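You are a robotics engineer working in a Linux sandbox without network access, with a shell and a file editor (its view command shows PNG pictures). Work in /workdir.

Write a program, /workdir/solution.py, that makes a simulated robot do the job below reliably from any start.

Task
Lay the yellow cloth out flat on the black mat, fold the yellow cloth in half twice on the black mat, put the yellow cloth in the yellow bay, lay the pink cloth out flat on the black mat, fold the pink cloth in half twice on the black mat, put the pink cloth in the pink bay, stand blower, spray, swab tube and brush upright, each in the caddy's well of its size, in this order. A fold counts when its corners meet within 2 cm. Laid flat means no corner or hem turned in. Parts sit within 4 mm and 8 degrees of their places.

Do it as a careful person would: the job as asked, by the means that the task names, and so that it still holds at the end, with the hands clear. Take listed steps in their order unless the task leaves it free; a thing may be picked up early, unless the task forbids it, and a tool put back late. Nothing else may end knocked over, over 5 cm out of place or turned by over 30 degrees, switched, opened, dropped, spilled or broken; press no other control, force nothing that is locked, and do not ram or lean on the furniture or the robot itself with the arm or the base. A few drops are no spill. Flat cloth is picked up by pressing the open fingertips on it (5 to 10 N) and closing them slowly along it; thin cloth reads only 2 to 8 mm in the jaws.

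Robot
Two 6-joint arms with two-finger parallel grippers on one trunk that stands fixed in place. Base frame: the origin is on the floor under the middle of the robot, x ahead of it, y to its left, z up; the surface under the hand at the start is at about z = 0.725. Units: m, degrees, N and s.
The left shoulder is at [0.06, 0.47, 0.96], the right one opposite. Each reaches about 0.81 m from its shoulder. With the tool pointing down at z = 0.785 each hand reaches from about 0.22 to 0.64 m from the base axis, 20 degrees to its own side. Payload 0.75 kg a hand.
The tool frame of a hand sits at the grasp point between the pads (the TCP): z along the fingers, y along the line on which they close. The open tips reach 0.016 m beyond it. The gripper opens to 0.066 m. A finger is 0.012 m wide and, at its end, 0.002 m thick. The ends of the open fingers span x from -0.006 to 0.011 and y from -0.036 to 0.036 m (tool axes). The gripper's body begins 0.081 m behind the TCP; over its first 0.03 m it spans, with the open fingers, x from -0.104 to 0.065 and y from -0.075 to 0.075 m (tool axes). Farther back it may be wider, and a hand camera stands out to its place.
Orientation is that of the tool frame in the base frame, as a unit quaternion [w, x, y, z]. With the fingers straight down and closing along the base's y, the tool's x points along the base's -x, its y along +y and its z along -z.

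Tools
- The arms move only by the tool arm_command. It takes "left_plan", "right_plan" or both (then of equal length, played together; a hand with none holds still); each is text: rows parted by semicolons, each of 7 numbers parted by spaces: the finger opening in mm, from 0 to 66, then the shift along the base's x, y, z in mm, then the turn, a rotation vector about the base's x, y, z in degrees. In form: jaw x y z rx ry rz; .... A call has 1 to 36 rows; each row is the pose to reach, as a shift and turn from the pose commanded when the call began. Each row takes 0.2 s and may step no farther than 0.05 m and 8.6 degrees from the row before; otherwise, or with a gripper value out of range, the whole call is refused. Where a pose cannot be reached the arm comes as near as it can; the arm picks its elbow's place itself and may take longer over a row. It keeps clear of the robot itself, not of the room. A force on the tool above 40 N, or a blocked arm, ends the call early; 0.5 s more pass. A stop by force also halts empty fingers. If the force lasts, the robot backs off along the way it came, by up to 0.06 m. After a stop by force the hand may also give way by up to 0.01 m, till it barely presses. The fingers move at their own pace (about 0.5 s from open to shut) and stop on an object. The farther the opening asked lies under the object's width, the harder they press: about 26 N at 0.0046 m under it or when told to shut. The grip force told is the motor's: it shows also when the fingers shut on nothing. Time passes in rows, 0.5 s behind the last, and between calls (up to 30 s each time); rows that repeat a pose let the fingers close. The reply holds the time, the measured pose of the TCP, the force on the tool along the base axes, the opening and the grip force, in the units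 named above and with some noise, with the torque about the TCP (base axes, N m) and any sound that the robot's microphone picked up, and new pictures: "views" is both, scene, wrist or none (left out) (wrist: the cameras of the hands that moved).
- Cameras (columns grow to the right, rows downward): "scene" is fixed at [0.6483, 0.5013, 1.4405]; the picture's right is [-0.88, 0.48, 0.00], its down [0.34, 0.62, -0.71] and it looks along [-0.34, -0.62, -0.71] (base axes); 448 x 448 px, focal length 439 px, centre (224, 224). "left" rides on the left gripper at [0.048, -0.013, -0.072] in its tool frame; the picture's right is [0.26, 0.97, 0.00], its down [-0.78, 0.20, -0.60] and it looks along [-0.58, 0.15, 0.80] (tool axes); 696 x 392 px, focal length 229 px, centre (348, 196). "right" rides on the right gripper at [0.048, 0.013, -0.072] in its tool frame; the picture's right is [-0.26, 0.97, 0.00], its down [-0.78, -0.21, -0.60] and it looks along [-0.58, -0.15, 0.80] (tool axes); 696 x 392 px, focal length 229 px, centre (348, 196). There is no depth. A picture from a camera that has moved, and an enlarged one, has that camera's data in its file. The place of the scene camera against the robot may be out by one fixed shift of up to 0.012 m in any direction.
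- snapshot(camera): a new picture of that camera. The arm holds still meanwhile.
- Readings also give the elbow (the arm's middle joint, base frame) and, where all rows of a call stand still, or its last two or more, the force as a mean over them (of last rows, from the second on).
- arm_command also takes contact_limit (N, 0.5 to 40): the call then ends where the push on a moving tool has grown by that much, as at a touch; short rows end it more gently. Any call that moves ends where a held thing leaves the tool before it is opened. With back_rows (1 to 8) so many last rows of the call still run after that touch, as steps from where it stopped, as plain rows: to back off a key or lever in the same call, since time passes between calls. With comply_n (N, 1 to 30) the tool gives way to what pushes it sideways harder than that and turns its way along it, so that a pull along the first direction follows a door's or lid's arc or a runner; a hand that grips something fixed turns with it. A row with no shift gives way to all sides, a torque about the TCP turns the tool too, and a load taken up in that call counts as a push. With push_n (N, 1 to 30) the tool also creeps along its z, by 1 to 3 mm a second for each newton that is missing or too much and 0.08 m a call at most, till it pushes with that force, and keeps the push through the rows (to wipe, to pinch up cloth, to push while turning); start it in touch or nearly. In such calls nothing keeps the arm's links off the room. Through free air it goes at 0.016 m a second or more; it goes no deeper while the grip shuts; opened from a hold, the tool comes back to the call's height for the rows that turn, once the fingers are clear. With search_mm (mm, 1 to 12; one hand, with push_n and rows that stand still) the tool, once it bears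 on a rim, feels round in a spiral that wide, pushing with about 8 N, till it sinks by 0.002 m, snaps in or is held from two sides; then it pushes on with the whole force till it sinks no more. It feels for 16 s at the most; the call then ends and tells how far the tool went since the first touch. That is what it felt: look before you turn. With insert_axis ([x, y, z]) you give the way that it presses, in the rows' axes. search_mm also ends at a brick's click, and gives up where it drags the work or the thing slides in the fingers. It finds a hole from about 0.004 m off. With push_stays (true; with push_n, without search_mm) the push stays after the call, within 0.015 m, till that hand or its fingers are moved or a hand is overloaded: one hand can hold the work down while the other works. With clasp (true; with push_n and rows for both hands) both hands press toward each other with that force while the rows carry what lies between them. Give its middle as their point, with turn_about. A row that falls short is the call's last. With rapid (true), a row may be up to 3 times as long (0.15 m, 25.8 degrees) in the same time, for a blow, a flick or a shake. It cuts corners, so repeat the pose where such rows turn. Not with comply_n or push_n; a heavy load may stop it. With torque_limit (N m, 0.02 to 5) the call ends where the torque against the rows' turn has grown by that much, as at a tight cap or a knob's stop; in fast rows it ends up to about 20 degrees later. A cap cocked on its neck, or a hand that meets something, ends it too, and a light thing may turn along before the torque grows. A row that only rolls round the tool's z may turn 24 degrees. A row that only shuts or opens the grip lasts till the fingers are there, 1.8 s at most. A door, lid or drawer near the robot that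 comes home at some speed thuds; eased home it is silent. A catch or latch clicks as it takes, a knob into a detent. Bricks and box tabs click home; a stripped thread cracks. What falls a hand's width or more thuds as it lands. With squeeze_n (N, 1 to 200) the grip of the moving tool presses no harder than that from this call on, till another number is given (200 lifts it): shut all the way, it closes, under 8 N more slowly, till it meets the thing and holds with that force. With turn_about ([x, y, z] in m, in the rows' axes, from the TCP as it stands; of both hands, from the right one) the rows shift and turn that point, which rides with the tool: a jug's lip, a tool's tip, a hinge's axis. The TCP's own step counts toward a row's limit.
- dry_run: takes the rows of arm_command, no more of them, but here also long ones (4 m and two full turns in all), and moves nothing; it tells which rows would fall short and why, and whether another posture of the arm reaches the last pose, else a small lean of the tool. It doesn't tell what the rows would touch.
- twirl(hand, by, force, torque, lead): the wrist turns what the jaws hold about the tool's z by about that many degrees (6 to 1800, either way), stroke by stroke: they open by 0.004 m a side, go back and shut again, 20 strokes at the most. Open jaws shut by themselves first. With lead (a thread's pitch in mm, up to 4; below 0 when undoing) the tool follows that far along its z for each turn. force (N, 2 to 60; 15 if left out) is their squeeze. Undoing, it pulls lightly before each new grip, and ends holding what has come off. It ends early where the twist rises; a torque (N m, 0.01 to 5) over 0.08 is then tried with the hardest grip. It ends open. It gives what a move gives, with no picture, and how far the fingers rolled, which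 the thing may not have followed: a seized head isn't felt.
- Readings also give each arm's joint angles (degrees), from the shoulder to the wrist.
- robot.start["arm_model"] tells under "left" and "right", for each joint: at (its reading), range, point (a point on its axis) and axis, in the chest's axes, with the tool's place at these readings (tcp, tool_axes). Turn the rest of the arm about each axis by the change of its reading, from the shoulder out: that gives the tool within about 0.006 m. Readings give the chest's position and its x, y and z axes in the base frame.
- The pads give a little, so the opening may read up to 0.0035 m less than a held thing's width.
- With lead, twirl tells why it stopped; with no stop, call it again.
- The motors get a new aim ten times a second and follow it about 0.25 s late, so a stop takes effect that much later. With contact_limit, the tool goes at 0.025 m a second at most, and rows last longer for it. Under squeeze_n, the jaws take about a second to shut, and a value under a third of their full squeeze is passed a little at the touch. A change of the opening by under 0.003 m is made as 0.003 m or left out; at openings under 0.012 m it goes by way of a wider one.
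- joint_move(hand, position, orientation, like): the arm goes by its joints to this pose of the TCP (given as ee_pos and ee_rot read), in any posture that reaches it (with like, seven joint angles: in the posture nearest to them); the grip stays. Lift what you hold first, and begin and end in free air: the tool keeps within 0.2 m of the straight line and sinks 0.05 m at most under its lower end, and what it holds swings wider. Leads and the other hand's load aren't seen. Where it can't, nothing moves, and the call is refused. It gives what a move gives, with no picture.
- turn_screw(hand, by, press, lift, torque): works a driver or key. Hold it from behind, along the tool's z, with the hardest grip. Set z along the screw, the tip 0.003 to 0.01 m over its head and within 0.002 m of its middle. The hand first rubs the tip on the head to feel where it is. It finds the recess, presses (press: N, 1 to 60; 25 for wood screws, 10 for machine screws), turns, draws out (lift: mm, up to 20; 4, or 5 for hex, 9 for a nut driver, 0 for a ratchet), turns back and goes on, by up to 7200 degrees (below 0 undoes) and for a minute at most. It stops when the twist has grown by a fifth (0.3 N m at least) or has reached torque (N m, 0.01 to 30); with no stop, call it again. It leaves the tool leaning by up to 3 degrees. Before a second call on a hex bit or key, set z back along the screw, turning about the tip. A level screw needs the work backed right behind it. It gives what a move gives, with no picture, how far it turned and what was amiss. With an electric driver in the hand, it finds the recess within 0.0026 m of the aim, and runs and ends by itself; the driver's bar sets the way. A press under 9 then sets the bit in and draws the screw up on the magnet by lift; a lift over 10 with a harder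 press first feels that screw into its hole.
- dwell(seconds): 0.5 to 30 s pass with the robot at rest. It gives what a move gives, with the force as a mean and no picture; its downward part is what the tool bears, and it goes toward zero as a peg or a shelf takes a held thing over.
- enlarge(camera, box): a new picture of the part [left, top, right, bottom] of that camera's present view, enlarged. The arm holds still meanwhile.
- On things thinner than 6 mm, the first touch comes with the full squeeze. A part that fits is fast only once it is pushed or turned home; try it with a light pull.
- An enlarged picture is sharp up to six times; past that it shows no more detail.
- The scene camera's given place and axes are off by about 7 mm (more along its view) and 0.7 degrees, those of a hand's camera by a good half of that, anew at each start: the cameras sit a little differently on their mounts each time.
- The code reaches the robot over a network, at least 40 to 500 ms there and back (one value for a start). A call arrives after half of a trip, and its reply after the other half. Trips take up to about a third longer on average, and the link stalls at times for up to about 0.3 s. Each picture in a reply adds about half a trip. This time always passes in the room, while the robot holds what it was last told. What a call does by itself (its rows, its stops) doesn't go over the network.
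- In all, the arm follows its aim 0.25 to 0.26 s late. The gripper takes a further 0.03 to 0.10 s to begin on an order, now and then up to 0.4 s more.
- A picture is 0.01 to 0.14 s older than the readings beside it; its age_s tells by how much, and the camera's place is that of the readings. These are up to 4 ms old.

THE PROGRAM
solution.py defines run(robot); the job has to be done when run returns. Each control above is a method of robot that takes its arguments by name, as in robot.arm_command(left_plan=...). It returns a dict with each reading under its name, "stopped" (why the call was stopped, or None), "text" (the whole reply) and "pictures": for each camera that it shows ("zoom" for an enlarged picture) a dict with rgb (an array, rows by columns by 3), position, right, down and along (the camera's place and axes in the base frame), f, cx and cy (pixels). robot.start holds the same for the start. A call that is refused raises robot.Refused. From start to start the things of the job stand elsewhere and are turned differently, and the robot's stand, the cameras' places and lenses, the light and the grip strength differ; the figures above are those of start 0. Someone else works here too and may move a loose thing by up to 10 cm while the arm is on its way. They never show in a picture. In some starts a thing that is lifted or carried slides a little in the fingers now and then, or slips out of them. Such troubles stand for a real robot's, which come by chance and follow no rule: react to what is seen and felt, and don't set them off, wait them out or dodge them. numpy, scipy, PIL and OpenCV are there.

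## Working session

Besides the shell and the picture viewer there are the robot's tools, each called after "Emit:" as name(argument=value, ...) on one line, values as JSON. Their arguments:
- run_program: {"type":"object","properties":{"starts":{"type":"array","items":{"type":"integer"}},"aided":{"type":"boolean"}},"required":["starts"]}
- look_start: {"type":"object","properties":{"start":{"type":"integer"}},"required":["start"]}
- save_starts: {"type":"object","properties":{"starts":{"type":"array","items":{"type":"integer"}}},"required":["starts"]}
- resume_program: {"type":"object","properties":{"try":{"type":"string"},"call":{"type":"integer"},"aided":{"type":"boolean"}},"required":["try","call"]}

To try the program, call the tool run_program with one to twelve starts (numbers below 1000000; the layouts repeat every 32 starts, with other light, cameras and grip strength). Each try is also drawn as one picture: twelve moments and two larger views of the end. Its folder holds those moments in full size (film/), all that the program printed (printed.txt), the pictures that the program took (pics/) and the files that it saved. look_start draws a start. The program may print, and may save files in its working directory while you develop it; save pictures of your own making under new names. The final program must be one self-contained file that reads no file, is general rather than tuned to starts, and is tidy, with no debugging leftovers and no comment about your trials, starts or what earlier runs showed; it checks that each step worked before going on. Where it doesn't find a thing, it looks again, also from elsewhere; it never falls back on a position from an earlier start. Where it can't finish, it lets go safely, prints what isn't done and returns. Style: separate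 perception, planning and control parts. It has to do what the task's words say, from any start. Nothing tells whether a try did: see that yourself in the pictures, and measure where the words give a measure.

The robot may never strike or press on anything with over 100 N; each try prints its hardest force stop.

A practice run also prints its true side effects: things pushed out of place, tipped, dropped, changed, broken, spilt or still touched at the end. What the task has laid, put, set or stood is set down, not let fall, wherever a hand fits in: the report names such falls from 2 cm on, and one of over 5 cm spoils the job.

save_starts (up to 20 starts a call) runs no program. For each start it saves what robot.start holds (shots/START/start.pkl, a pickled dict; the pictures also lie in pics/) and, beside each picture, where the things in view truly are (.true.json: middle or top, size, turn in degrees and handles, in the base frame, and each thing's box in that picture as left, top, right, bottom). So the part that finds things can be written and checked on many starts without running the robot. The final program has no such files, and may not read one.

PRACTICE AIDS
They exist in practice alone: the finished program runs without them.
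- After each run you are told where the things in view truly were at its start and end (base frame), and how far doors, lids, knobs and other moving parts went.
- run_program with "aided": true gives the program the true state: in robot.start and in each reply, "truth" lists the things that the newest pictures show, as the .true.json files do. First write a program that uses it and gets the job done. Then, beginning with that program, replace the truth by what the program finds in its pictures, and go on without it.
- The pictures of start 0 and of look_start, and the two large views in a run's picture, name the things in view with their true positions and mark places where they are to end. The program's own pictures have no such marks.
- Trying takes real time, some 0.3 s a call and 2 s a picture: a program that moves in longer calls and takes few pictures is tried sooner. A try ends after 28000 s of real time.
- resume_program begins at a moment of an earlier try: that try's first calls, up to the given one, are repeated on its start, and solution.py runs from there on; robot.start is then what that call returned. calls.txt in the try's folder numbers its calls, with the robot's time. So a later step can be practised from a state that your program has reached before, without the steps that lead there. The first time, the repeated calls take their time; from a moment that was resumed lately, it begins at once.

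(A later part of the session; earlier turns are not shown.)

View /workdir/view/a.png

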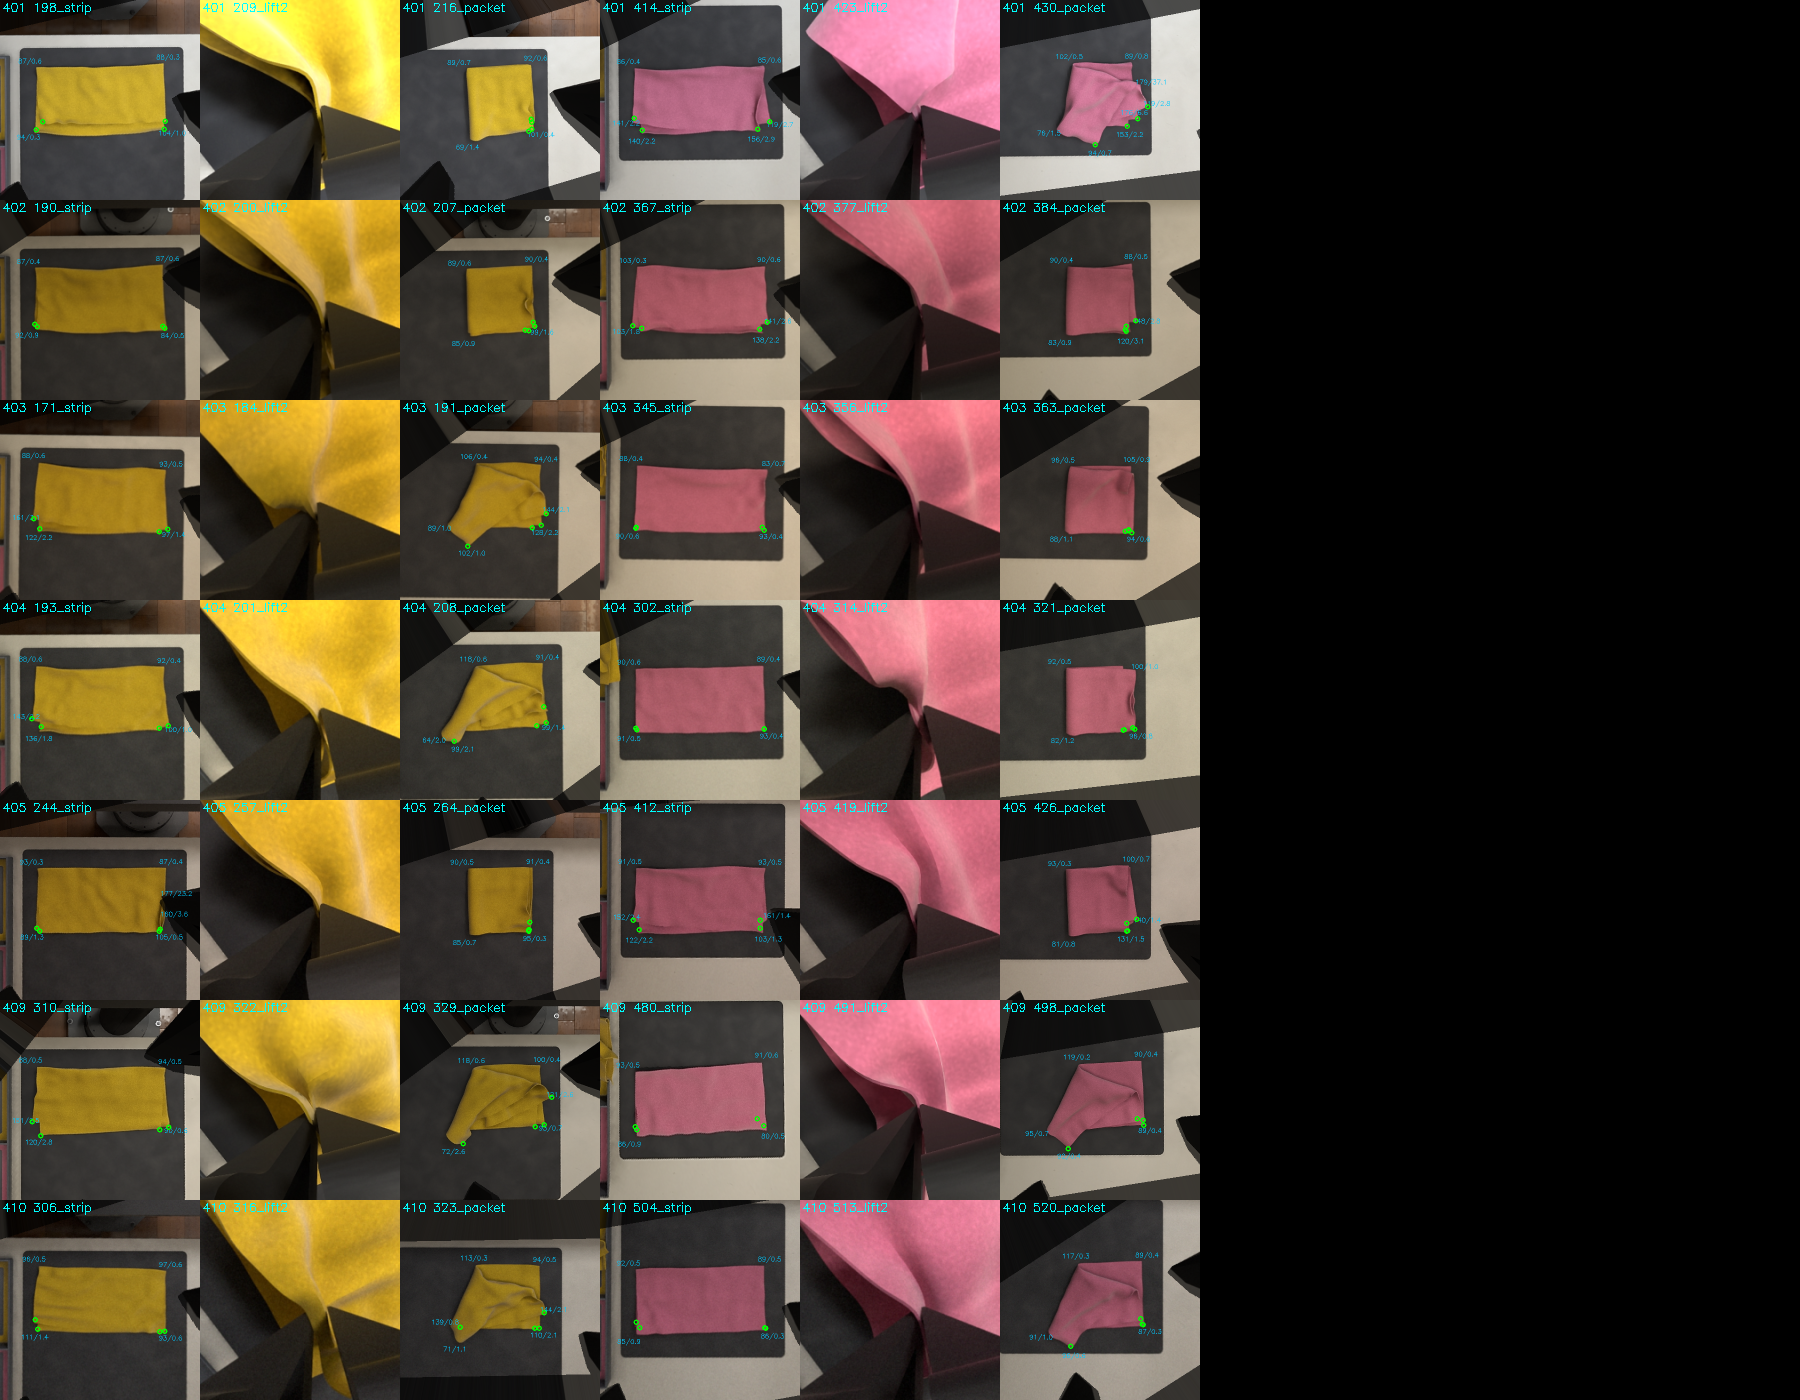

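```bash
cd /workdir && wc -l src/*.py dev/*.py | tail -70 && cat src/e_job2.py
```

```text
    14 dev/build.py
    19 dev/crop.py
   120 dev/dbg.py
    16 dev/fr.py
    22 dev/gfit.py
    37 dev/gfit2.py
    20 dev/gr.py
    21 dev/gr2.py
     7 dev/lg.py
    11 dev/m.py
     9 dev/mont.py
    21 dev/ov.py
    10 dev/pk.py
    60 dev/pnp.py
    23 dev/rows.py
    25 dev/runs.py
    16 dev/seq.py
  2421 dev/sol.py
    29 dev/t1.py
     8 dev/t10.py
     7 dev/t11.py
    10 dev/t12.py
    16 dev/t13.py
    12 dev/t14.py
     7 dev/t15.py
    10 dev/t16.py
    16 dev/t17.py
    25 dev/t18.py
    13 dev/t19.py
    23 dev/t2.py
    16 dev/t20.py
    11 dev/t3.py
     9 dev/t4.py
    11 dev/t5.py
    20 dev/t6.py
    13 dev/t7.py
    18 dev/t8.py
    16 dev/t9.py
     8 dev/tr.py
    10 dev/x1.py
    32 dev/x10.py
    18 dev/x11.py
    28 dev/x12.py
    20 dev/x13.py
    20 dev/x14.py
    16 dev/x15.py
     5 dev/x16.py
    17 dev/x17.py
    22 dev/x18.py
    19 dev/x19.py
    14 dev/x2.py
    21 dev/x20.py
    27 dev/x21.py
     5 dev/x22.py
     5 dev/x23.py
    18 dev/x24.py
    19 dev/x25.py
    24 dev/x26.py
    22 dev/x27.py
    19 dev/x28.py
    18 dev/x3.py
    18 dev/x4.py
     9 dev/x5.py
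    25 dev/x6.py
    10 dev/x7.py
    15 dev/x8.py
    22 dev/x9.py
     6 dev/xl2.py
   266 dev/xlib.py
  6319 total


# --------------------------------------------------------------------------------------
# The job: one cloth
# --------------------------------------------------------------------------------------
class ClothJob:
    """Lays one cloth flat, folds it twice and puts it in its bay, looking after each move."""

    MOVES = 30

    def __init__(self, rig, colour):
        self.rig, self.colour = rig, colour
        self.table = Table(rig.kinematics, rig.calibration.place("mat"), rig.calibration.place("caddy"), np.zeros((0, 2)))
        self.bay = self.table.caddy.apply(at_height(BAY_CENTRES[colour], 0.0))[:2]
        self.history, self.expected = History(), None

    def silhouette(self, view, grid, colour):
        return cloth_silhouette(view, colour, grid, barred=over_caddy(self.table.caddy, grid.points(0.0), 0.003))

    def places_to_look(self):
        """Where the cloth should be, then where the scene camera shows it, then all over the table."""
        if self.expected is not None:
            yield self.expected
        self.rig.rest(*HANDS)
        shape = self.silhouette(self.rig.look("scene"), Grid(np.array([0.15, -0.6]), np.array([0.8, 0.55]), 0.002), self.colour)
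        if shape:
            yield shape.centre
        yield from (self.table.on_mat(0.0, y) for y in (0.0, 0.25, 0.45))

    def find(self, cover=0.16):
        """The cloth's silhouette, from a viewpoint that shows all of it."""
        for centre in self.places_to_look():
            best = None
            for attempt in range(3):
                hand = "left" if centre[1] > (0.08 if attempt < 2 else -0.05) else "right"
                view, grid = self.rig.survey(hand, centre, cover + 0.02 * attempt, 0.07)
                shape = self.silhouette(view, grid, self.colour)
                if shape is None:
                    break
                shape.view = view  #dbg
                best = min(best or shape, shape, key=lambda found: found.hidden)
                if shape.hidden < 0.015:
                    break
                dbg("hidden", shape.hidden); draw(shape, view, "hidden")  #dbg
                centre = (shape.rim.min(axis=0) + shape.rim.max(axis=0)) / 2
            if best:
                other = self.silhouette(view, grid, next(colour for colour in BAY_CENTRES if colour != self.colour))
                self.table.other_cloth = other.rim if other else self.table.other_cloth
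                self.expected = best.centre
                report(self, best)  #dbg
                return best
        raise Unfinished(f"the {self.colour} cloth was not found")

    def lies_square(self, quad):
        """Whether the cloth lies open on the mat with straight hems, whatever its very corners do."""
        dbg("quad", mm(quad.lengths), "dent bulge blunt skew margin", mm([quad.dent, quad.bulge, quad.blunt, quad.skew, quad.margin_on(self.table.mat, MAT_SIZE)]), mm(quad.blunts))  #dbg
        return (np.all(np.abs(quad.lengths - CLOTH_SIDE) < 0.013) and quad.skew < 0.02 and quad.dent < 0.009
                and quad.blunt < 0.03 and quad.margin_on(self.table.mat, MAT_SIZE) > 0)

    def smooth_corners(self, sheet):
        """Strokes out the corners that are curled in. Gives the sheet as it then lies."""
        plans = [smoothing(self.table, sheet, corner) for corner in np.flatnonzero(sheet.blunts > 0.007)]
        for hand, stroke in filter(None, plans):
            show(sheet.shape, "smooth", {hand: stroke}); offsets(self, sheet, "before")  #dbg
            if self.rig.touch({hand: stroke}):
                self.rig.stroke({hand: stroke}, 64.0, [*np.linspace(0.125, 1, 8), 1.0])
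            self.rig.withdraw([hand])
        return Quad(self.find()) if any(plans) else sheet

    def lay_flat(self):
        """Spreads the cloth by ever better corners till it lies flat on the mat."""
        best_area, idle, tolerance = 0.0, 0, 0.011
        for _ in range(self.MOVES):
            sheet = Quad(self.find())
            if self.lies_square(sheet):
                sheet = self.smooth_corners(sheet)
                offsets(self, sheet, "square")  #dbg
                if self.lies_square(sheet) and sheet.blunt < tolerance:
                    return sheet
                tolerance += 0.004
            shape = sheet.shape
            best_area, idle = (shape.area, 0) if shape.area > best_area + 0.003 else (best_area, idle + 1)
            stuck = idle > 3 and shape.area < 0.8 * CLOTH_SIDE ** 2
            spread = None if stuck else plan_spread(self.table, shape, self.history)
            if spread:
                show(shape, "spread", spread.grasps, spread.handles)  #dbg
                self.spread(spread)
                continue
            drag = plan_drag(self.table, shape, self.history)
            if drag is None:
                raise Unfinished(f"the {self.colour} cloth is out of reach")
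            show(shape, "drag", {drag.hand: drag.grasp}, {drag.hand: drag.handle})  #dbg
            self.drag(drag)
            best_area, idle = 0.0, 0
        raise Unfinished(f"the {self.colour} cloth could not be laid flat")

    def take(self, grasps, handles):
        """Takes hold and lifts a little. If a hand is empty, lets go again and notes where."""
        rig = self.rig
        if len(rig.take(grasps)) == len(grasps):
            rig.shift({hand: 0.025 * UP for hand in grasps}, speed=0.08)
            state(rig, grasps, "lifted")  #dbg
        empty = [hand for hand in grasps if hand not in rig.holding(grasps) or rig.jaw[hand] > 0]
        if empty:
            dbg("MISSED", empty)  #dbg
            self.history.missed += [handles[hand].point for hand in empty]
            rig.let_go(grasps)
        return not empty

    def set_down(self, hands):
        """After a move was cut short: lowers whatever the hands hold on to the table."""
        rig = self.rig
        dbg("SET DOWN")  #dbg
        ends = {hand: rig.pose(hand) for hand in hands}
        aside = at_height(self.table.on_mat(0.0, 0.05) - np.mean([pose.tip[:2] for pose in ends.values()], axis=0), 0.0)
        for height in (max(0.82, *(pose.tip[2] for pose in ends.values())), MAT_Z + 0.035):
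            rig.follow({hand: leaning_into_reach(rig.kinematics[hand], tip_pose(at_height(pose.tip + aside, height), pose.R))
                        for hand, pose in ends.items()}, speed=0.12)
        rig.let_go(hands)
        self.history, self.expected = History(), self.table.on_mat(0.0, 0.05)

    def drag(self, plan):
        rig, hand = self.rig, plan.hand
        if not self.take({hand: plan.grasp}, {hand: plan.handle}):
            return
        if rig.pursue({hand: plan.rise}, pause=2) or rig.pursue({hand: plan.lay}):
            return self.set_down([hand])
        rig.let_go([hand])
        start, end = plan.rise[-1].tip[:2], plan.lay[-1].tip[:2]
        self.history = History(unit(start - end), [end] * int(plan.handle.merit > 0.9))
        self.expected = end + 0.15 * self.history.trail

    def tauten(self, span, now):
        """Draws the hands apart till the cloth between them is taut. Gives its length, or None."""
        rig, now = self.rig, now.copy()
        length = span_state({hand: rig.pose(hand) for hand in HANDS})[4]
        for step in range(10):
            now[4] += 0.022
            stop = rig.follow(span.paths([now]), speed=0.07, pause=1)
            before, length = length, span_state({hand: rig.pose(hand) for hand in HANDS})[4]
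            pull = (rig.force("right") - rig.force("left"))[:2] @ direction(now[3])
            dbg("tauten", mm([now[4], length, length - before]), round(pull, 1))  #dbg
            if stop or len(rig.holding(HANDS)) < 2 or length > 0.34:
                break
            if pull > 16 or step and length - before < 0.01:
                return length - 0.004
        return None

    def spread(self, plan):
        rig, span = self.rig, plan.span
        if not self.take(plan.grasps, plan.handles):
            return
        now = span_state({hand: rig.pose(hand) for hand in HANDS})
        hanging = hanging_state(self.table, now[4])
        if rig.pursue(span.paths(between(now, hanging, 3))):
            return self.set_down(HANDS)
        taut = self.tauten(span, hanging)
        length = taut or span_state({hand: rig.pose(hand) for hand in HANDS})[4]
        neat = plan.by_hem and taut is not None and 0.17 < taut < 0.235
        start, *lay = (mat_lay if neat else outward_lay)(self.table, length)
        state(rig, HANDS, "taut neat %s" % neat)  #dbg
        if (rig.pursue(span.paths(between([*hanging[:4], length, 0.0], start, 3)), pause=3)
                or rig.pursue(span.paths(lay), speed=0.15, pause=1)):
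            return self.set_down(HANDS)
        state(rig, HANDS, "laid")  #dbg
        ends = [rig.pose(hand).tip[:2] for hand in HANDS if plan.handles[hand].merit > 0.9]
        if neat:
            self.sweep_off(span, lay[-1])
        else:
            rig.let_go(HANDS)
        self.history = History(unit(start[:2] - lay[-1][:2]), ends, doubled=taut is not None and taut > 0.255)
        self.expected = lay[-1][:2] + 0.115 * self.history.trail

    def sweep_off(self, span, now):
        """Opens the hands a little and goes on, so that the trailing fingers lay down what was held."""
        onward = np.array([*left_of(direction(now[3])), 0.0, 0.0, 0.0, 0.0])
        self.rig.grip({hand: 18.0 for hand in HANDS})
        self.rig.follow(span.paths([now + 0.03 * onward + [0, 0, 0.002, 0, 0, 0],
                                    now + 0.04 * onward + [0, 0, 0.05, 0, 0.03, -now[5]]]), speed=0.08)
        self.rig.withdraw(HANDS)

    def fold_lengthwise(self, sheet):
        """Lifts the cloth by the middles of its side hems and trails it on to the mat, doubled."""
        rig = self.rig
        plan = plan_first_fold(self.table, sheet, self.bay)
        if plan is None:
            return None
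        grasps, span, end = plan
        show(sheet.shape, "fold1", grasps)  #dbg
        if len(rig.take(grasps)) < 2:
            rig.let_go(HANDS)
            return None
        rise, lay = first_fold_states(span_state({hand: rig.pose(hand) for hand in HANDS}), end)
        if rig.pursue(span.paths(rise), speed=0.1, pause=2) or rig.pursue(span.paths(lay), speed=0.1, pause=1):
            self.set_down(HANDS)
            return None
        state(rig, HANDS, "laid")  #dbg
        self.sweep_off(span, lay[-1])
        self.expected = lay[-1][:2] + [0.055, 0.0]
        strip = Quad(self.find(0.14))
        dbg("strip", mm(strip.lengths), "dent bulge blunt skew margin", mm([strip.dent, strip.bulge, strip.blunt, strip.skew, strip.margin_on(self.table.mat, MAT_SIZE)]))  #dbg
        show(strip.shape, "strip", {}); offsets(self, strip, "strip"); checkpoint(self, "strip")  #dbg
        return strip

    def fold_across(self, strip):
        """Turns the strip's right half over on to its left half."""
        rig, hand = self.rig, "right"
        arm, along = rig.kinematics[hand], unit(strip.middle_of(2) - strip.middle_of(0))
        grasp = next(iter(scoops(arm, at_height(strip.rim_at(0), MAT_Z), strip.inward(0), 44.0, 15.0)), None)
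        grasp = next(iter(scoops(arm, at_height(strip.rim_at(0), MAT_Z), strip.inward(0), *[(42.0, 15.0), (50.0, 12.0)][variant() % 2])), None)  #dbg
        if grasp is None:
            return None
        if not rig.take({hand: grasp}):
            rig.let_go([hand])
            return None
        arc, sweep = second_fold_paths(arm, grasp, rig.pose(hand).tip[:2], strip.middle_of(2) - 0.018 * along)
        rig.pursue({hand: arc[:1]}, speed=0.1, pause=1); peek(rig, "lift2"); state(rig, [hand], "lift2"); arc = arc[1:]  #dbg
        if rig.pursue({hand: arc}, speed=0.1, pause=1):
            self.set_down([hand])
            return None
        rig.settle([hand], 0.003, 2)
        state(rig, [hand], "laid")  #dbg
        rig.grip({hand: 18.0})
        rig.follow({hand: sweep}, speed=0.08)
        self.expected = strip.centre + 0.06 * along
        packet = Quad(self.find(0.1))
        dbg("packet", mm(packet.lengths), "dent bulge blunt skew margin", mm([packet.dent, packet.bulge, packet.blunt, packet.skew, packet.margin_on(self.table.mat, MAT_SIZE)]))  #dbg
        show(packet.shape, "packet", {}); offsets(self, packet, "packet"); checkpoint(self, "packet")  #dbg
        return packet

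    def stow(self, packet):
        """Draws the folded cloth by its fold, low over the caddy's wall, into its bay."""
        rig, hand = self.rig, "right"
        arm = rig.kinematics[hand]
        grasp = next(iter(scoops(arm, at_height(packet.middle_of(0), MAT_Z), packet.inward(0), 42.0, 12.0)), None)
        if grasp is None or not rig.take({hand: grasp}):
            rig.let_go([hand])
            return False
        way, sweep = stowing_paths(arm, grasp, rig.pose(hand).tip[:2], self.bay, self.table.caddy)
        if rig.pursue({hand: way}, speed=0.08, pause=1):
            self.set_down([hand])
            return False
        rig.settle([hand], 0.003, 2)
        state(rig, [hand], "laid")  #dbg
        rig.grip({hand: 22.0})
        rig.follow({hand: sweep}, speed=0.06)
        view, grid = rig.survey(hand, self.bay, 0.085, 0.02, (0.3,))
        dimg("bay", grid.sample(view, view.rgb, 0.735)[0]); dsave("bay", (view, grid, dict(_ST["truth"]))); spread_of(self.colour); checkpoint(self, "bay")  #dbg
        return True

    def do(self):
        _ST["cloth"] = self.colour  #dbg
        for _ in range(3):
            sheet = self.lay_flat()
            checkpoint(self, "flat")  #dbg
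            strip = self.fold_lengthwise(sheet)
            packet = strip and self.fold_across(strip)
            if packet and self.stow(packet):
                return
        raise Unfinished(f"the {self.colour} cloth could not be folded and put in its bay")
```

```bash
cd /workdir && cat src/c_planning2.py
```

```text
# --------------------------------------------------------------------------------------
# Planning: taking hold of cloth
# --------------------------------------------------------------------------------------
SIDES = {"left": 1, "right": -1}


def tilted(pose, toward, degrees):
    """The pose with its fingertips kept in place and pointing more toward a direction."""
    return tip_pose(pose.tip, turn(-np.radians(degrees) * at_height(left_of(toward), 0.0)) @ pose.R)


def leaning_into_reach(arm, pose):
    """The pose with its fingertips kept in place, leaning outward as far as it takes."""
    for lean in range(0, 70, 2):
        leaning = tilted(pose, direction(radial(arm, pose.tip)), lean)
        if arm.inverse(leaning)[1] > 0.016:
            break
    return leaning


def rolled(arm, pose, toward, degrees):
    """The pose tilted by up to so many degrees, as far as the wrist stays well bent and off the trunk."""
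    for tilt in np.linspace(0, degrees, 9)[1:] if degrees else ():
        if arm.inverse(tilted(pose, toward, tilt))[0][4] < np.radians(15) or arm.off_trunk(tilted(pose, toward, tilt)) < 0.001:
            return tilted(pose, toward, tilt - degrees / 8)
    return tilted(pose, toward, degrees)


def can_follow(arm, poses):
    """Whether the arm reaches all the poses, one after the other without unwinding a joint."""
    angles = np.array([arm.inverse(pose)[0] for pose in poses])
    return all(arm.reaches(pose, 0.008) for pose in poses) and np.abs(np.diff(angles, axis=0)).max() < np.radians(100)


def between(start, end, count):
    """So many even steps from one list of numbers to another, without the start."""
    return list(np.linspace(np.asarray(start, float), np.asarray(end, float), count + 1)[1:])


@dataclass
class Grasp:
    """The open fingertips press on at `pose`; the tool goes by `drift` while they shut."""

    pose: Pose
    yaw: float
    opening: float
    drift: np.ndarray
    force: float
    cost: float

    @property
    def shut(self):
        return self.pose.shifted(self.drift)

    @property
    def fingertips(self):
        return self.pose.tip[:2] + np.outer([-1, 1], self.pose.R[:2, 1]) * self.opening / 2000


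def grasps_at(arm, tip, closing, opening, tilt, drift, force, cost=0.0):
    """The ways to set both fingertips down round `tip`, closing along a direction."""
    found = []
    for yaw in heading(closing) + np.array([90, -90]):
        twist = abs(wrap(yaw - radial(arm, tip)))
        poses = ((lean, tilted(tip_pose(tip, tool_axes(yaw, lean if twist < 100 else -0.7 * lean)), closing, tilt))
                 for lean in range(0, 41, 4))
        poses = ((lean, pose) for lean, pose in poses if arm.reaches(pose) and arm.reaches(pose.shifted(drift + 0.04 * UP)))
        found += [Grasp(pose, yaw, opening, drift, force, cost + (lean / 40) ** 2 + (twist / 150) ** 2)
                  for lean, pose in itertools.islice(poses, 0, 7, 3)]
    return sorted(found, key=lambda grasp: grasp.cost)


def scoops(arm, edge, inward, opening=42.0, tilt=12.0, cost=0.0):
    """Grasps of all the layers at an edge: the outer fingertip comes down beside it and
    pushes it up against the inner one."""
    middle = edge + at_height((opening / 2000 - 0.005) * inward, opening / 2000 * np.sin(np.radians(tilt)))
    return grasps_at(arm, middle, inward, opening, tilt, at_height(0.01 * inward, edge[2] - middle[2]), 6.0, cost)


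def pinches(arm, middle, closing, opening=40.0, cost=0.0):
    """Grasps of the top layer alone: both fingertips press on it and raise a ridge."""
    return grasps_at(arm, middle, closing, opening, 0.0, np.zeros(3), 8.0, cost)


@dataclass
class Span:
    """Two hands that hold the ends of a line. A state of it is: x, y and z of its middle,
    its heading from right to left, its length, and the fingers' roll toward its right."""

    arms: dict
    twists: dict

    def poses(self, state):
        x, y, z, bearing, length, roll = state
        along = direction(bearing)
        for pitch in range(0, 41, 6):
            poses = {}
            for hand, side in SIDES.items():
                axes = tool_axes(bearing + self.twists[hand], pitch, heading(-side * along))
                pose = tip_pose(np.array([x, y, z]) + at_height(side * length / 2 * along, 0.0), axes)
                poses[hand] = leaning_into_reach(self.arms[hand], rolled(self.arms[hand], pose, -left_of(along), roll))
            if hands_gap(*poses.values()) > 0.015:
                break
        return poses

    def paths(self, states):
        poses = [self.poses(state) for state in states]
        return {hand: [pair[hand] for pair in poses] for hand in HANDS}

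    def can_follow(self, grasps, states):
        paths = self.paths(states)
        return (all(can_follow(self.arms[hand], [grasps[hand].shut] + paths[hand]) for hand in HANDS)
                and all(hands_gap(*pair) > 0.005 for pair in zip(*paths.values())))


def span_state(poses):
    """The state of the line between the fingertips at these poses."""
    across = (poses["left"].tip - poses["right"].tip)[:2]
    return np.array([*(poses["left"].tip + poses["right"].tip) / 2, 90 + wrap(heading(across) - 90), norm(across), 0.0])


def grasp_pairs(options):
    """Pairs of grasps that keep the hands clear of each other, the handiest first."""
    for pair in sorted(itertools.product(options["left"], options["right"]), key=lambda pair: pair[0].cost + pair[1].cost):
        if all(hands_gap(*(grasp.pose.shifted(share * grasp.drift) for grasp in pair)) > 0.01 for share in (0, 1)):
            yield dict(zip(HANDS, pair))


# --------------------------------------------------------------------------------------
# Planning: opening a crumpled cloth
# --------------------------------------------------------------------------------------
@dataclass
class Table:
    """What the cloth's plans need to know of the place of work."""

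    arms: dict
    mat: Pose
    caddy: Pose
    other_cloth: np.ndarray

    def surface(self, place):
        on_mat = np.all(np.abs(self.mat.inverse().apply(at_height(place, 0.0))[:2]) < MAT_SIZE / 2)
        return at_height(place, MAT_Z if on_mat else TABLE_Z)

    def is_clear(self, grasp):
        """Whether the fingertips keep on the table and off the caddy and the other cloth."""
        return not any(tip[0] < self.on_mat(-0.17, 0.0)[0] or over_caddy(self.caddy, tip, 0.015)
                       or (np.linalg.norm(self.other_cloth - tip, axis=1) < 0.012).any() for tip in grasp.fingertips)

    def on_mat(self, x, y):
        """A place given from the mat's middle along its sides."""
        return self.mat.apply([x, y, 0.0])[:2]

    @property
    def lane(self):
        """The y of the free lane, between both arms, in which a cloth is opened."""
        ahead = self.other_cloth[self.other_cloth[:, 1] > self.mat.p[1], 1]
        return float(np.clip(ahead.min(initial=1.0) - 0.17, self.mat.p[1] + 0.04, 0.0))


@dataclass
class Handle:
    """A place on a cloth's rim by which it may be taken."""

    point: np.ndarray
    inward: np.ndarray
    merit: float
    corner: Corner = None

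    @property
    def is_square(self):
        return self.corner is not None and abs(self.corner.angle - 90) < 22 and self.corner.crookedness < 0.002


@dataclass
class History:
    """What the last moves tell of a cloth: which way it trailed, where true corners were let
    go, whether it may lie double, and where a grasp came up empty."""

    trail: np.ndarray = None
    released: list = field(default_factory=list)
    doubled: bool = False
    missed: list = field(default_factory=list)


def find_handles(shape, history):
    """The corners of the silhouette, by how likely each is a corner of the cloth, and plain
    places on its outer rim between them. What hung lowest, and so trailed, is a corner."""
    handles = []
    for corner in shape.corners:
        merit = 0.7 * np.exp(-((corner.angle - 90) / 25) ** 2 - (corner.crookedness / 0.003) ** 2) + 0.1
        if history.trail is not None:
            merit += 0.8 * np.exp((corner.point @ history.trail - shape.extent(history.trail)[1]) / 0.05)
        merit += 0.5 * any(norm(corner.point - place) < 0.055 for place in history.released)
        square = corner.crookedness < 0.003
        handles.append(Handle(corner.point, corner.inward if square else shape.inward(corner.index), merit, corner))
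    hull = cv2.convexHull((1000 * shape.rim).astype(np.float32))
    for index in range(0, len(shape.rim), 25):
        point = shape.rim[index]
        if cv2.pointPolygonTest(hull, tuple(1000 * point), True) < 5 and all(norm(point - h.point) > 0.02 for h in handles):
            handles.append(Handle(point, shape.inward(index), 0.0))
    for handle in handles:
        handle.merit -= 0.3 * sum(norm(handle.point - place) < 0.03 for place in history.missed)
    return handles


def handle_grasps(table, hand, shape, handle, history, toward=None):
    """Grasps by a handle, best on its side toward a place. They keep away from the very tip
    of a corner, which would stay curled from the crease."""
    arm, found = table.arms[hand], []
    if history.doubled != (sum(norm(handle.point - place) < 0.03 for place in history.missed) % 3 == 2):
        for swing in (0, -45, 45, -75, 75):
            target, closing = handle.point + 0.045 * handle.inward, direction(heading(handle.inward) + swing)
            first, last = shape.section(target, closing, 0.07)
            if first < -0.022 and last > 0.022:
                found += pinches(arm, table.surface(target), closing, 36.0)
        return [grasp for grasp in found if table.is_clear(grasp)]
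    index = int(np.linalg.norm(shape.rim - handle.point, axis=1).argmin())
    pointed = handle.corner is not None and handle.corner.angle < 135
    for run, swing in itertools.product((-38, 38) if pointed else (-30, 0, 30), (0, -30, 30)):
        site = (index + run) % len(shape.rim)
        aside = 0.0 if toward is None or not pointed else 1 - unit(shape.rim[site] - handle.point) @ unit(toward - handle.point)
        closing = direction(heading(shape.inward(site, 12)) + swing)
        found += scoops(arm, table.surface(shape.rim[site]), closing, cost=(swing / 60) ** 2 + 0.3 * aside)
    return [grasp for grasp in found if table.is_clear(grasp)]


def hem_direction(handle, other):
    """The direction of the straight hem that leads from a square corner toward another, or None."""
    if not handle.is_square:
        return None
    hem = max((handle.corner.ahead, handle.corner.behind), key=lambda way: way @ (other.point - handle.point))
    return hem if hem @ unit(other.point - handle.point) > 0.85 else None


@dataclass
class Spread:
    """A plan to take a cloth by two places, draw it taut and lay it out."""

    handles: dict
    grasps: dict
    span: Span
    by_hem: bool


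def hanging_state(table, length):
    return np.array([0.36, table.lane, MAT_Z + 0.3, 90.0, length, 0.0])


def outward_lay(table, length):
    """Trails the cloth out away from the robot, which leaves its lowest corners handy."""
    start = np.array([max(table.on_mat(-0.165, 0)[0], 0.27), table.lane, MAT_Z + 0.28, 90.0, length, 0.0])
    return [start] + between(start, [start[0] + 0.335, table.lane, MAT_Z + 0.022, 90.0, length, 0.0], 6)


def mat_lay(table, length):
    """Trails a cloth that hangs from one hem in toward the robot, square on the mat. Its lower
    hem touches down while the hands already move, so that it stays behind."""
    bearing, out = heading(table.mat.R[:, 1]), np.clip(0.43 - table.mat.p[0], 0.0, 0.01)
    ways = [[*table.on_mat(x + out, 0.008 + 0.04 * x), MAT_Z + z, bearing, length, roll]
            for x, z, roll in ((0.18, 0.31, 0), (0.165, 0.262, 0), (0.115, 0.236, 0), (-0.115, 0.016, 25))]
    return [np.array(way) for way in ways[:-1]] + between(*ways[-2:], 6)


def hem_grasps(table, hand, shape, handle, hem):
    """Grasps across a hem, as near to its end as it lies straight."""
    inward = left_of(hem) * np.sign(left_of(hem) @ handle.inward)
    for run in (0.021, 0.028, 0.035):
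        inside = handle.point + run * hem + 0.02 * inward
        first, _ = shape.section(inside, inward, 0.04)
        if first < -0.014:
            return [grasp for grasp in scoops(table.arms[hand], table.surface(inside + first * inward), inward) if table.is_clear(grasp)]
    return []


def hem_spread(table, shape, handles, history):
    """A spread by the two ends of one hem, or None."""
    hems = {hand: hem_direction(handles[hand], handles[other]) for hand, other in zip(HANDS, HANDS[::-1])}
    if history.doubled or any(hem is None for hem in hems.values()):
        return None
    options = {hand: hem_grasps(table, hand, shape, handles[hand], hem) for hand, hem in hems.items()}
    for grasps in itertools.islice(grasp_pairs(options), 4):
        span = Span(table.arms, {hand: grasps[hand].yaw - heading(-side * hems[hand]) for hand, side in SIDES.items()})
        state = span_state({hand: grasp.shut for hand, grasp in grasps.items()})
        rise = between(state, hanging_state(table, state[4]), 3)
        if all(span.can_follow(grasps, rise + lay(table, 0.215)) for lay in (outward_lay, mat_lay)):
            return Spread(handles, grasps, span, True)
    return None


def rough_spread(table, shape, handles, history):
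    options = {hand: handle_grasps(table, hand, shape, handles[hand], history, handles[other].point)
               for hand, other in zip(HANDS, HANDS[::-1])}
    for grasps in itertools.islice(grasp_pairs(options), 4):
        state = span_state({hand: grasp.shut for hand, grasp in grasps.items()})
        span = Span(table.arms, {hand: grasp.yaw - state[3] for hand, grasp in grasps.items()})
        if span.can_follow(grasps, between(state, hanging_state(table, state[4]), 3) + outward_lay(table, state[4])):
            return Spread(handles, grasps, span, False)
    return None


def pair_merit(shape, one, other):
    """Best are two likely corners a side's length apart, with all the cloth on one side of them."""
    length = norm(one.point - other.point)
    offsets = (shape.rim - one.point) @ left_of(unit(other.point - one.point))
    beyond = min(offsets.max(), -offsets.min())
    return one.merit + other.merit - 8 * max(0.0, 0.23 - length) - 20 * max(0.0, length - 0.275) - 12 * beyond


def near_hem(shape):
    """The ends of the side toward the robot, if the cloth lies nearly open and that side is whole."""
    quad = Quad(shape)
    if shape.area < 0.7 * CLOTH_SIDE ** 2 or abs(quad.lengths[3] - CLOTH_SIDE) > 0.02:
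        return []
    corners = [Corner(quad.corners[k], unit(quad.sides[k]), -unit(quad.sides[k - 1]), 0.0, 0) for k in (3, 0)]
    return [{hand: Handle(corner.point, corner.inward, 1.0, corner) for hand, corner in zip(HANDS, corners)}]


def handle_pairs(shape, history):
    """Places for both hands, the most promising first."""
    pairs = [(pair_merit(shape, *pair), sorted(pair, key=lambda handle: -handle.point[1]))
             for pair in itertools.combinations(find_handles(shape, history), 2) if norm(pair[0].point - pair[1].point) > 0.15]
    return [dict(zip(HANDS, order)) for merit, pair in sorted(pairs, key=lambda entry: -entry[0])[:12] if merit > 0.6
            for order in [pair, pair[::-1]][:1 + (abs(unit(pair[0].point - pair[1].point)[1]) < 0.5)]]


def plan_spread(table, shape, history):
    """The most promising spread that the arms can do, by a hem if they can, or None."""
    pairs = handle_pairs(shape, history)
    tries = [(hem_spread, handles) for handles in pairs[:6] + near_hem(shape)] + [(rough_spread, handles) for handles in pairs]
    for planner, handles in tries:
        plan = planner(table, shape, handles, history)
        if plan:
            dbg("spread merit", [round(float(h.merit), 2) for h in handles.values()], "hem", plan.by_hem)  #dbg
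            return plan
    return None


@dataclass
class Drag:
    """A plan to hang a cloth from one hand and trail it out across the lane."""

    hand: str
    handle: Handle
    grasp: Grasp
    rise: list
    lay: list


def drag_by(table, hand, handle, grasp):
    arm, side = table.arms[hand], SIDES[hand]
    start = np.array([max(table.on_mat(-0.11, 0)[0], 0.32), table.lane - side * 0.21, MAT_Z + 0.35])
    end = np.array([start[0] + 0.12, table.lane + side * 0.18, MAT_Z + 0.022])
    first = radial(arm, grasp.shut.tip) + wrap(grasp.yaw - radial(arm, grasp.shut.tip))
    outward = radial(arm, (start + end) / 2)
    untwisted = wrap(first + heading(start - end) - heading(handle.inward) - outward)
    top = at_height(0.6 * grasp.shut.tip + 0.4 * start, start[2])
    for limit in (120, 80, 40):
        yaw = outward + np.clip(untwisted, -limit, limit)
        halfway = [*top, (first + yaw) / 2]
        rise, lay = ([leaning_into_reach(arm, tip_pose(way[:3], tool_axes(way[3]))) for way in ways] for ways in (
            between([*grasp.shut.tip, first], halfway, 3) + between(halfway, [*start, yaw], 3),
            between([*start, yaw], [*end, yaw], 6)))
        if can_follow(arm, [grasp.shut] + rise + lay):
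            return Drag(hand, handle, grasp, rise, lay)
    return None


def plan_drag(table, shape, history):
    """A drag by the likeliest corner that a hand can get, or None."""
    handles = sorted(find_handles(shape, history), key=lambda handle: -handle.merit - 3 * norm(handle.point - shape.centre))
    for handle in handles:
        options = [(hand, grasp) for hand in HANDS for grasp in handle_grasps(table, hand, shape, handle, history)]
        for hand, grasp in sorted(options, key=lambda option: option[1].cost)[:5]:
            plan = drag_by(table, hand, handle, grasp)
            if plan:
                return plan
    return None


# --------------------------------------------------------------------------------------
# Planning: folding and stowing
# --------------------------------------------------------------------------------------
def smoothing(table, sheet, corner):
    """A hand and its stroke that turns out a curled corner: one fingertip pins the cloth while
    the other, opening, sweeps over the corner. None if neither hand can."""
    outward = unit(sheet.corners[corner] - sheet.centre)
    middle, drift = at_height(sheet.corners[corner] - 0.045 * outward, MAT_Z), at_height(0.035 * outward, 0.0014)
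    options = [(hand, stroke) for hand in HANDS for stroke in grasps_at(table.arms[hand], middle, outward, 10.0, 3.0, drift, 7.0)]
    return min(options, key=lambda option: option[1].cost, default=None)


def first_fold_states(now, end):
    """From the pinch up, out, and in again low to `end`, the fold's place and heading."""
    length, outward = now[4], -left_of(direction(end[2]))
    up = now + [0, 0, 0.145, 0, 0.008, 0]
    start = np.array([*(end[:2] + 0.15 * outward), MAT_Z + 0.135, end[2], length + 0.008, 0.0])
    return between(now, up, 3) + between(up, start, 3), between(start, [*end[:2], MAT_Z + 0.014, end[2], length, 25.0], 6)


def plan_first_fold(table, sheet, bay):
    """Pinches at the middles of the side hems, and a place for the fold in line with the bay."""
    options = {hand: pinches(table.arms[hand], at_height(sheet.middle_of(side) + 0.021 * sheet.inward(side), MAT_Z),
                             unit(sheet.sides[side])) for hand, side in (("left", 2), ("right", 0))}
    in_line = table.mat.inverse().apply(at_height(bay, 0.0))[0] - 0.055
    for grasps in itertools.islice(grasp_pairs(options), 4):
        now = span_state({hand: grasp.shut for hand, grasp in grasps.items()})
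        span = Span(table.arms, {hand: grasp.yaw - now[3] for hand, grasp in grasps.items()})
        for x in np.arange(np.clip(in_line, -0.11, -0.02), -0.12, -0.01):
            end = np.array([*table.on_mat(x, -0.005), heading(table.mat.R[:, 1])])
            if span.can_follow(grasps, sum(first_fold_states(now, end), [])):
                return grasps, span, end
    return None


def held_pose(arm, place, z, yaw, toward, tilt):
    return leaning_into_reach(arm, rolled(arm, tip_pose(at_height(place, z), tool_axes(yaw)), toward, tilt))


def second_fold_paths(arm, grasp, start, end):
    """The arc that turns the held edge over, and the sweep that lays it down."""
    along = unit(end - start)
    arc = [held_pose(arm, start + share * (end - start), MAT_Z + z, grasp.yaw, along, tilt) for share, z, tilt in (
        (0.08, 0.03, 8), (0.25, 0.07, 4), (0.5, 0.1, 0), (0.75, 0.07, 0), (0.92, 0.035, 0), (1.0, 0.018, 0))]
    return arc, [held_pose(arm, end + run * along, MAT_Z + z, grasp.yaw, along, 0) for run, z in ((0.035, 0.02), (0.043, 0.07))]


def stowing_paths(arm, grasp, start, bay, caddy):
    """The way of the held fold: over to the bay's line, over the wall and down at the bay's far
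    side, the hand turning with the way; and the sweep that lays the fold down."""
    back = caddy.R[:2, 1]
    wall, end = bay + 0.09 * back, bay - 0.047 * back
    run, aside = (start - wall) @ back, (start - wall) - (start - wall) @ back * back
    shares = np.linspace(1, 0, 7)[1:]
    places = [wall + share * run * back + aside * np.sin(share * np.pi / 2) ** 3 for share in shares] + [bay + 0.03 * back, end + 0.008 * back, end]
    heights = [*np.interp(shares, (0, 0.3, 1), (0.052, 0.045, 0.012)), 0.05, 0.044, 0.022]
    trailing = [unit(before - place) for before, place in zip([start] + places, places)]
    twist = wrap(grasp.yaw - heading(grasp.drift))
    way = [held_pose(arm, place, MAT_Z + z, heading(unit(trail + back)) + twist, back, 12) for place, z, trail in zip(places, heights, trailing)]
    return way, [held_pose(arm, end - run * back, MAT_Z + z, heading(back) + twist, back, tilt)
                 for run, z, tilt in ((0.015, 0.026, 8), (0.03, 0.038, 4), (0.03, 0.09, 0))]
```

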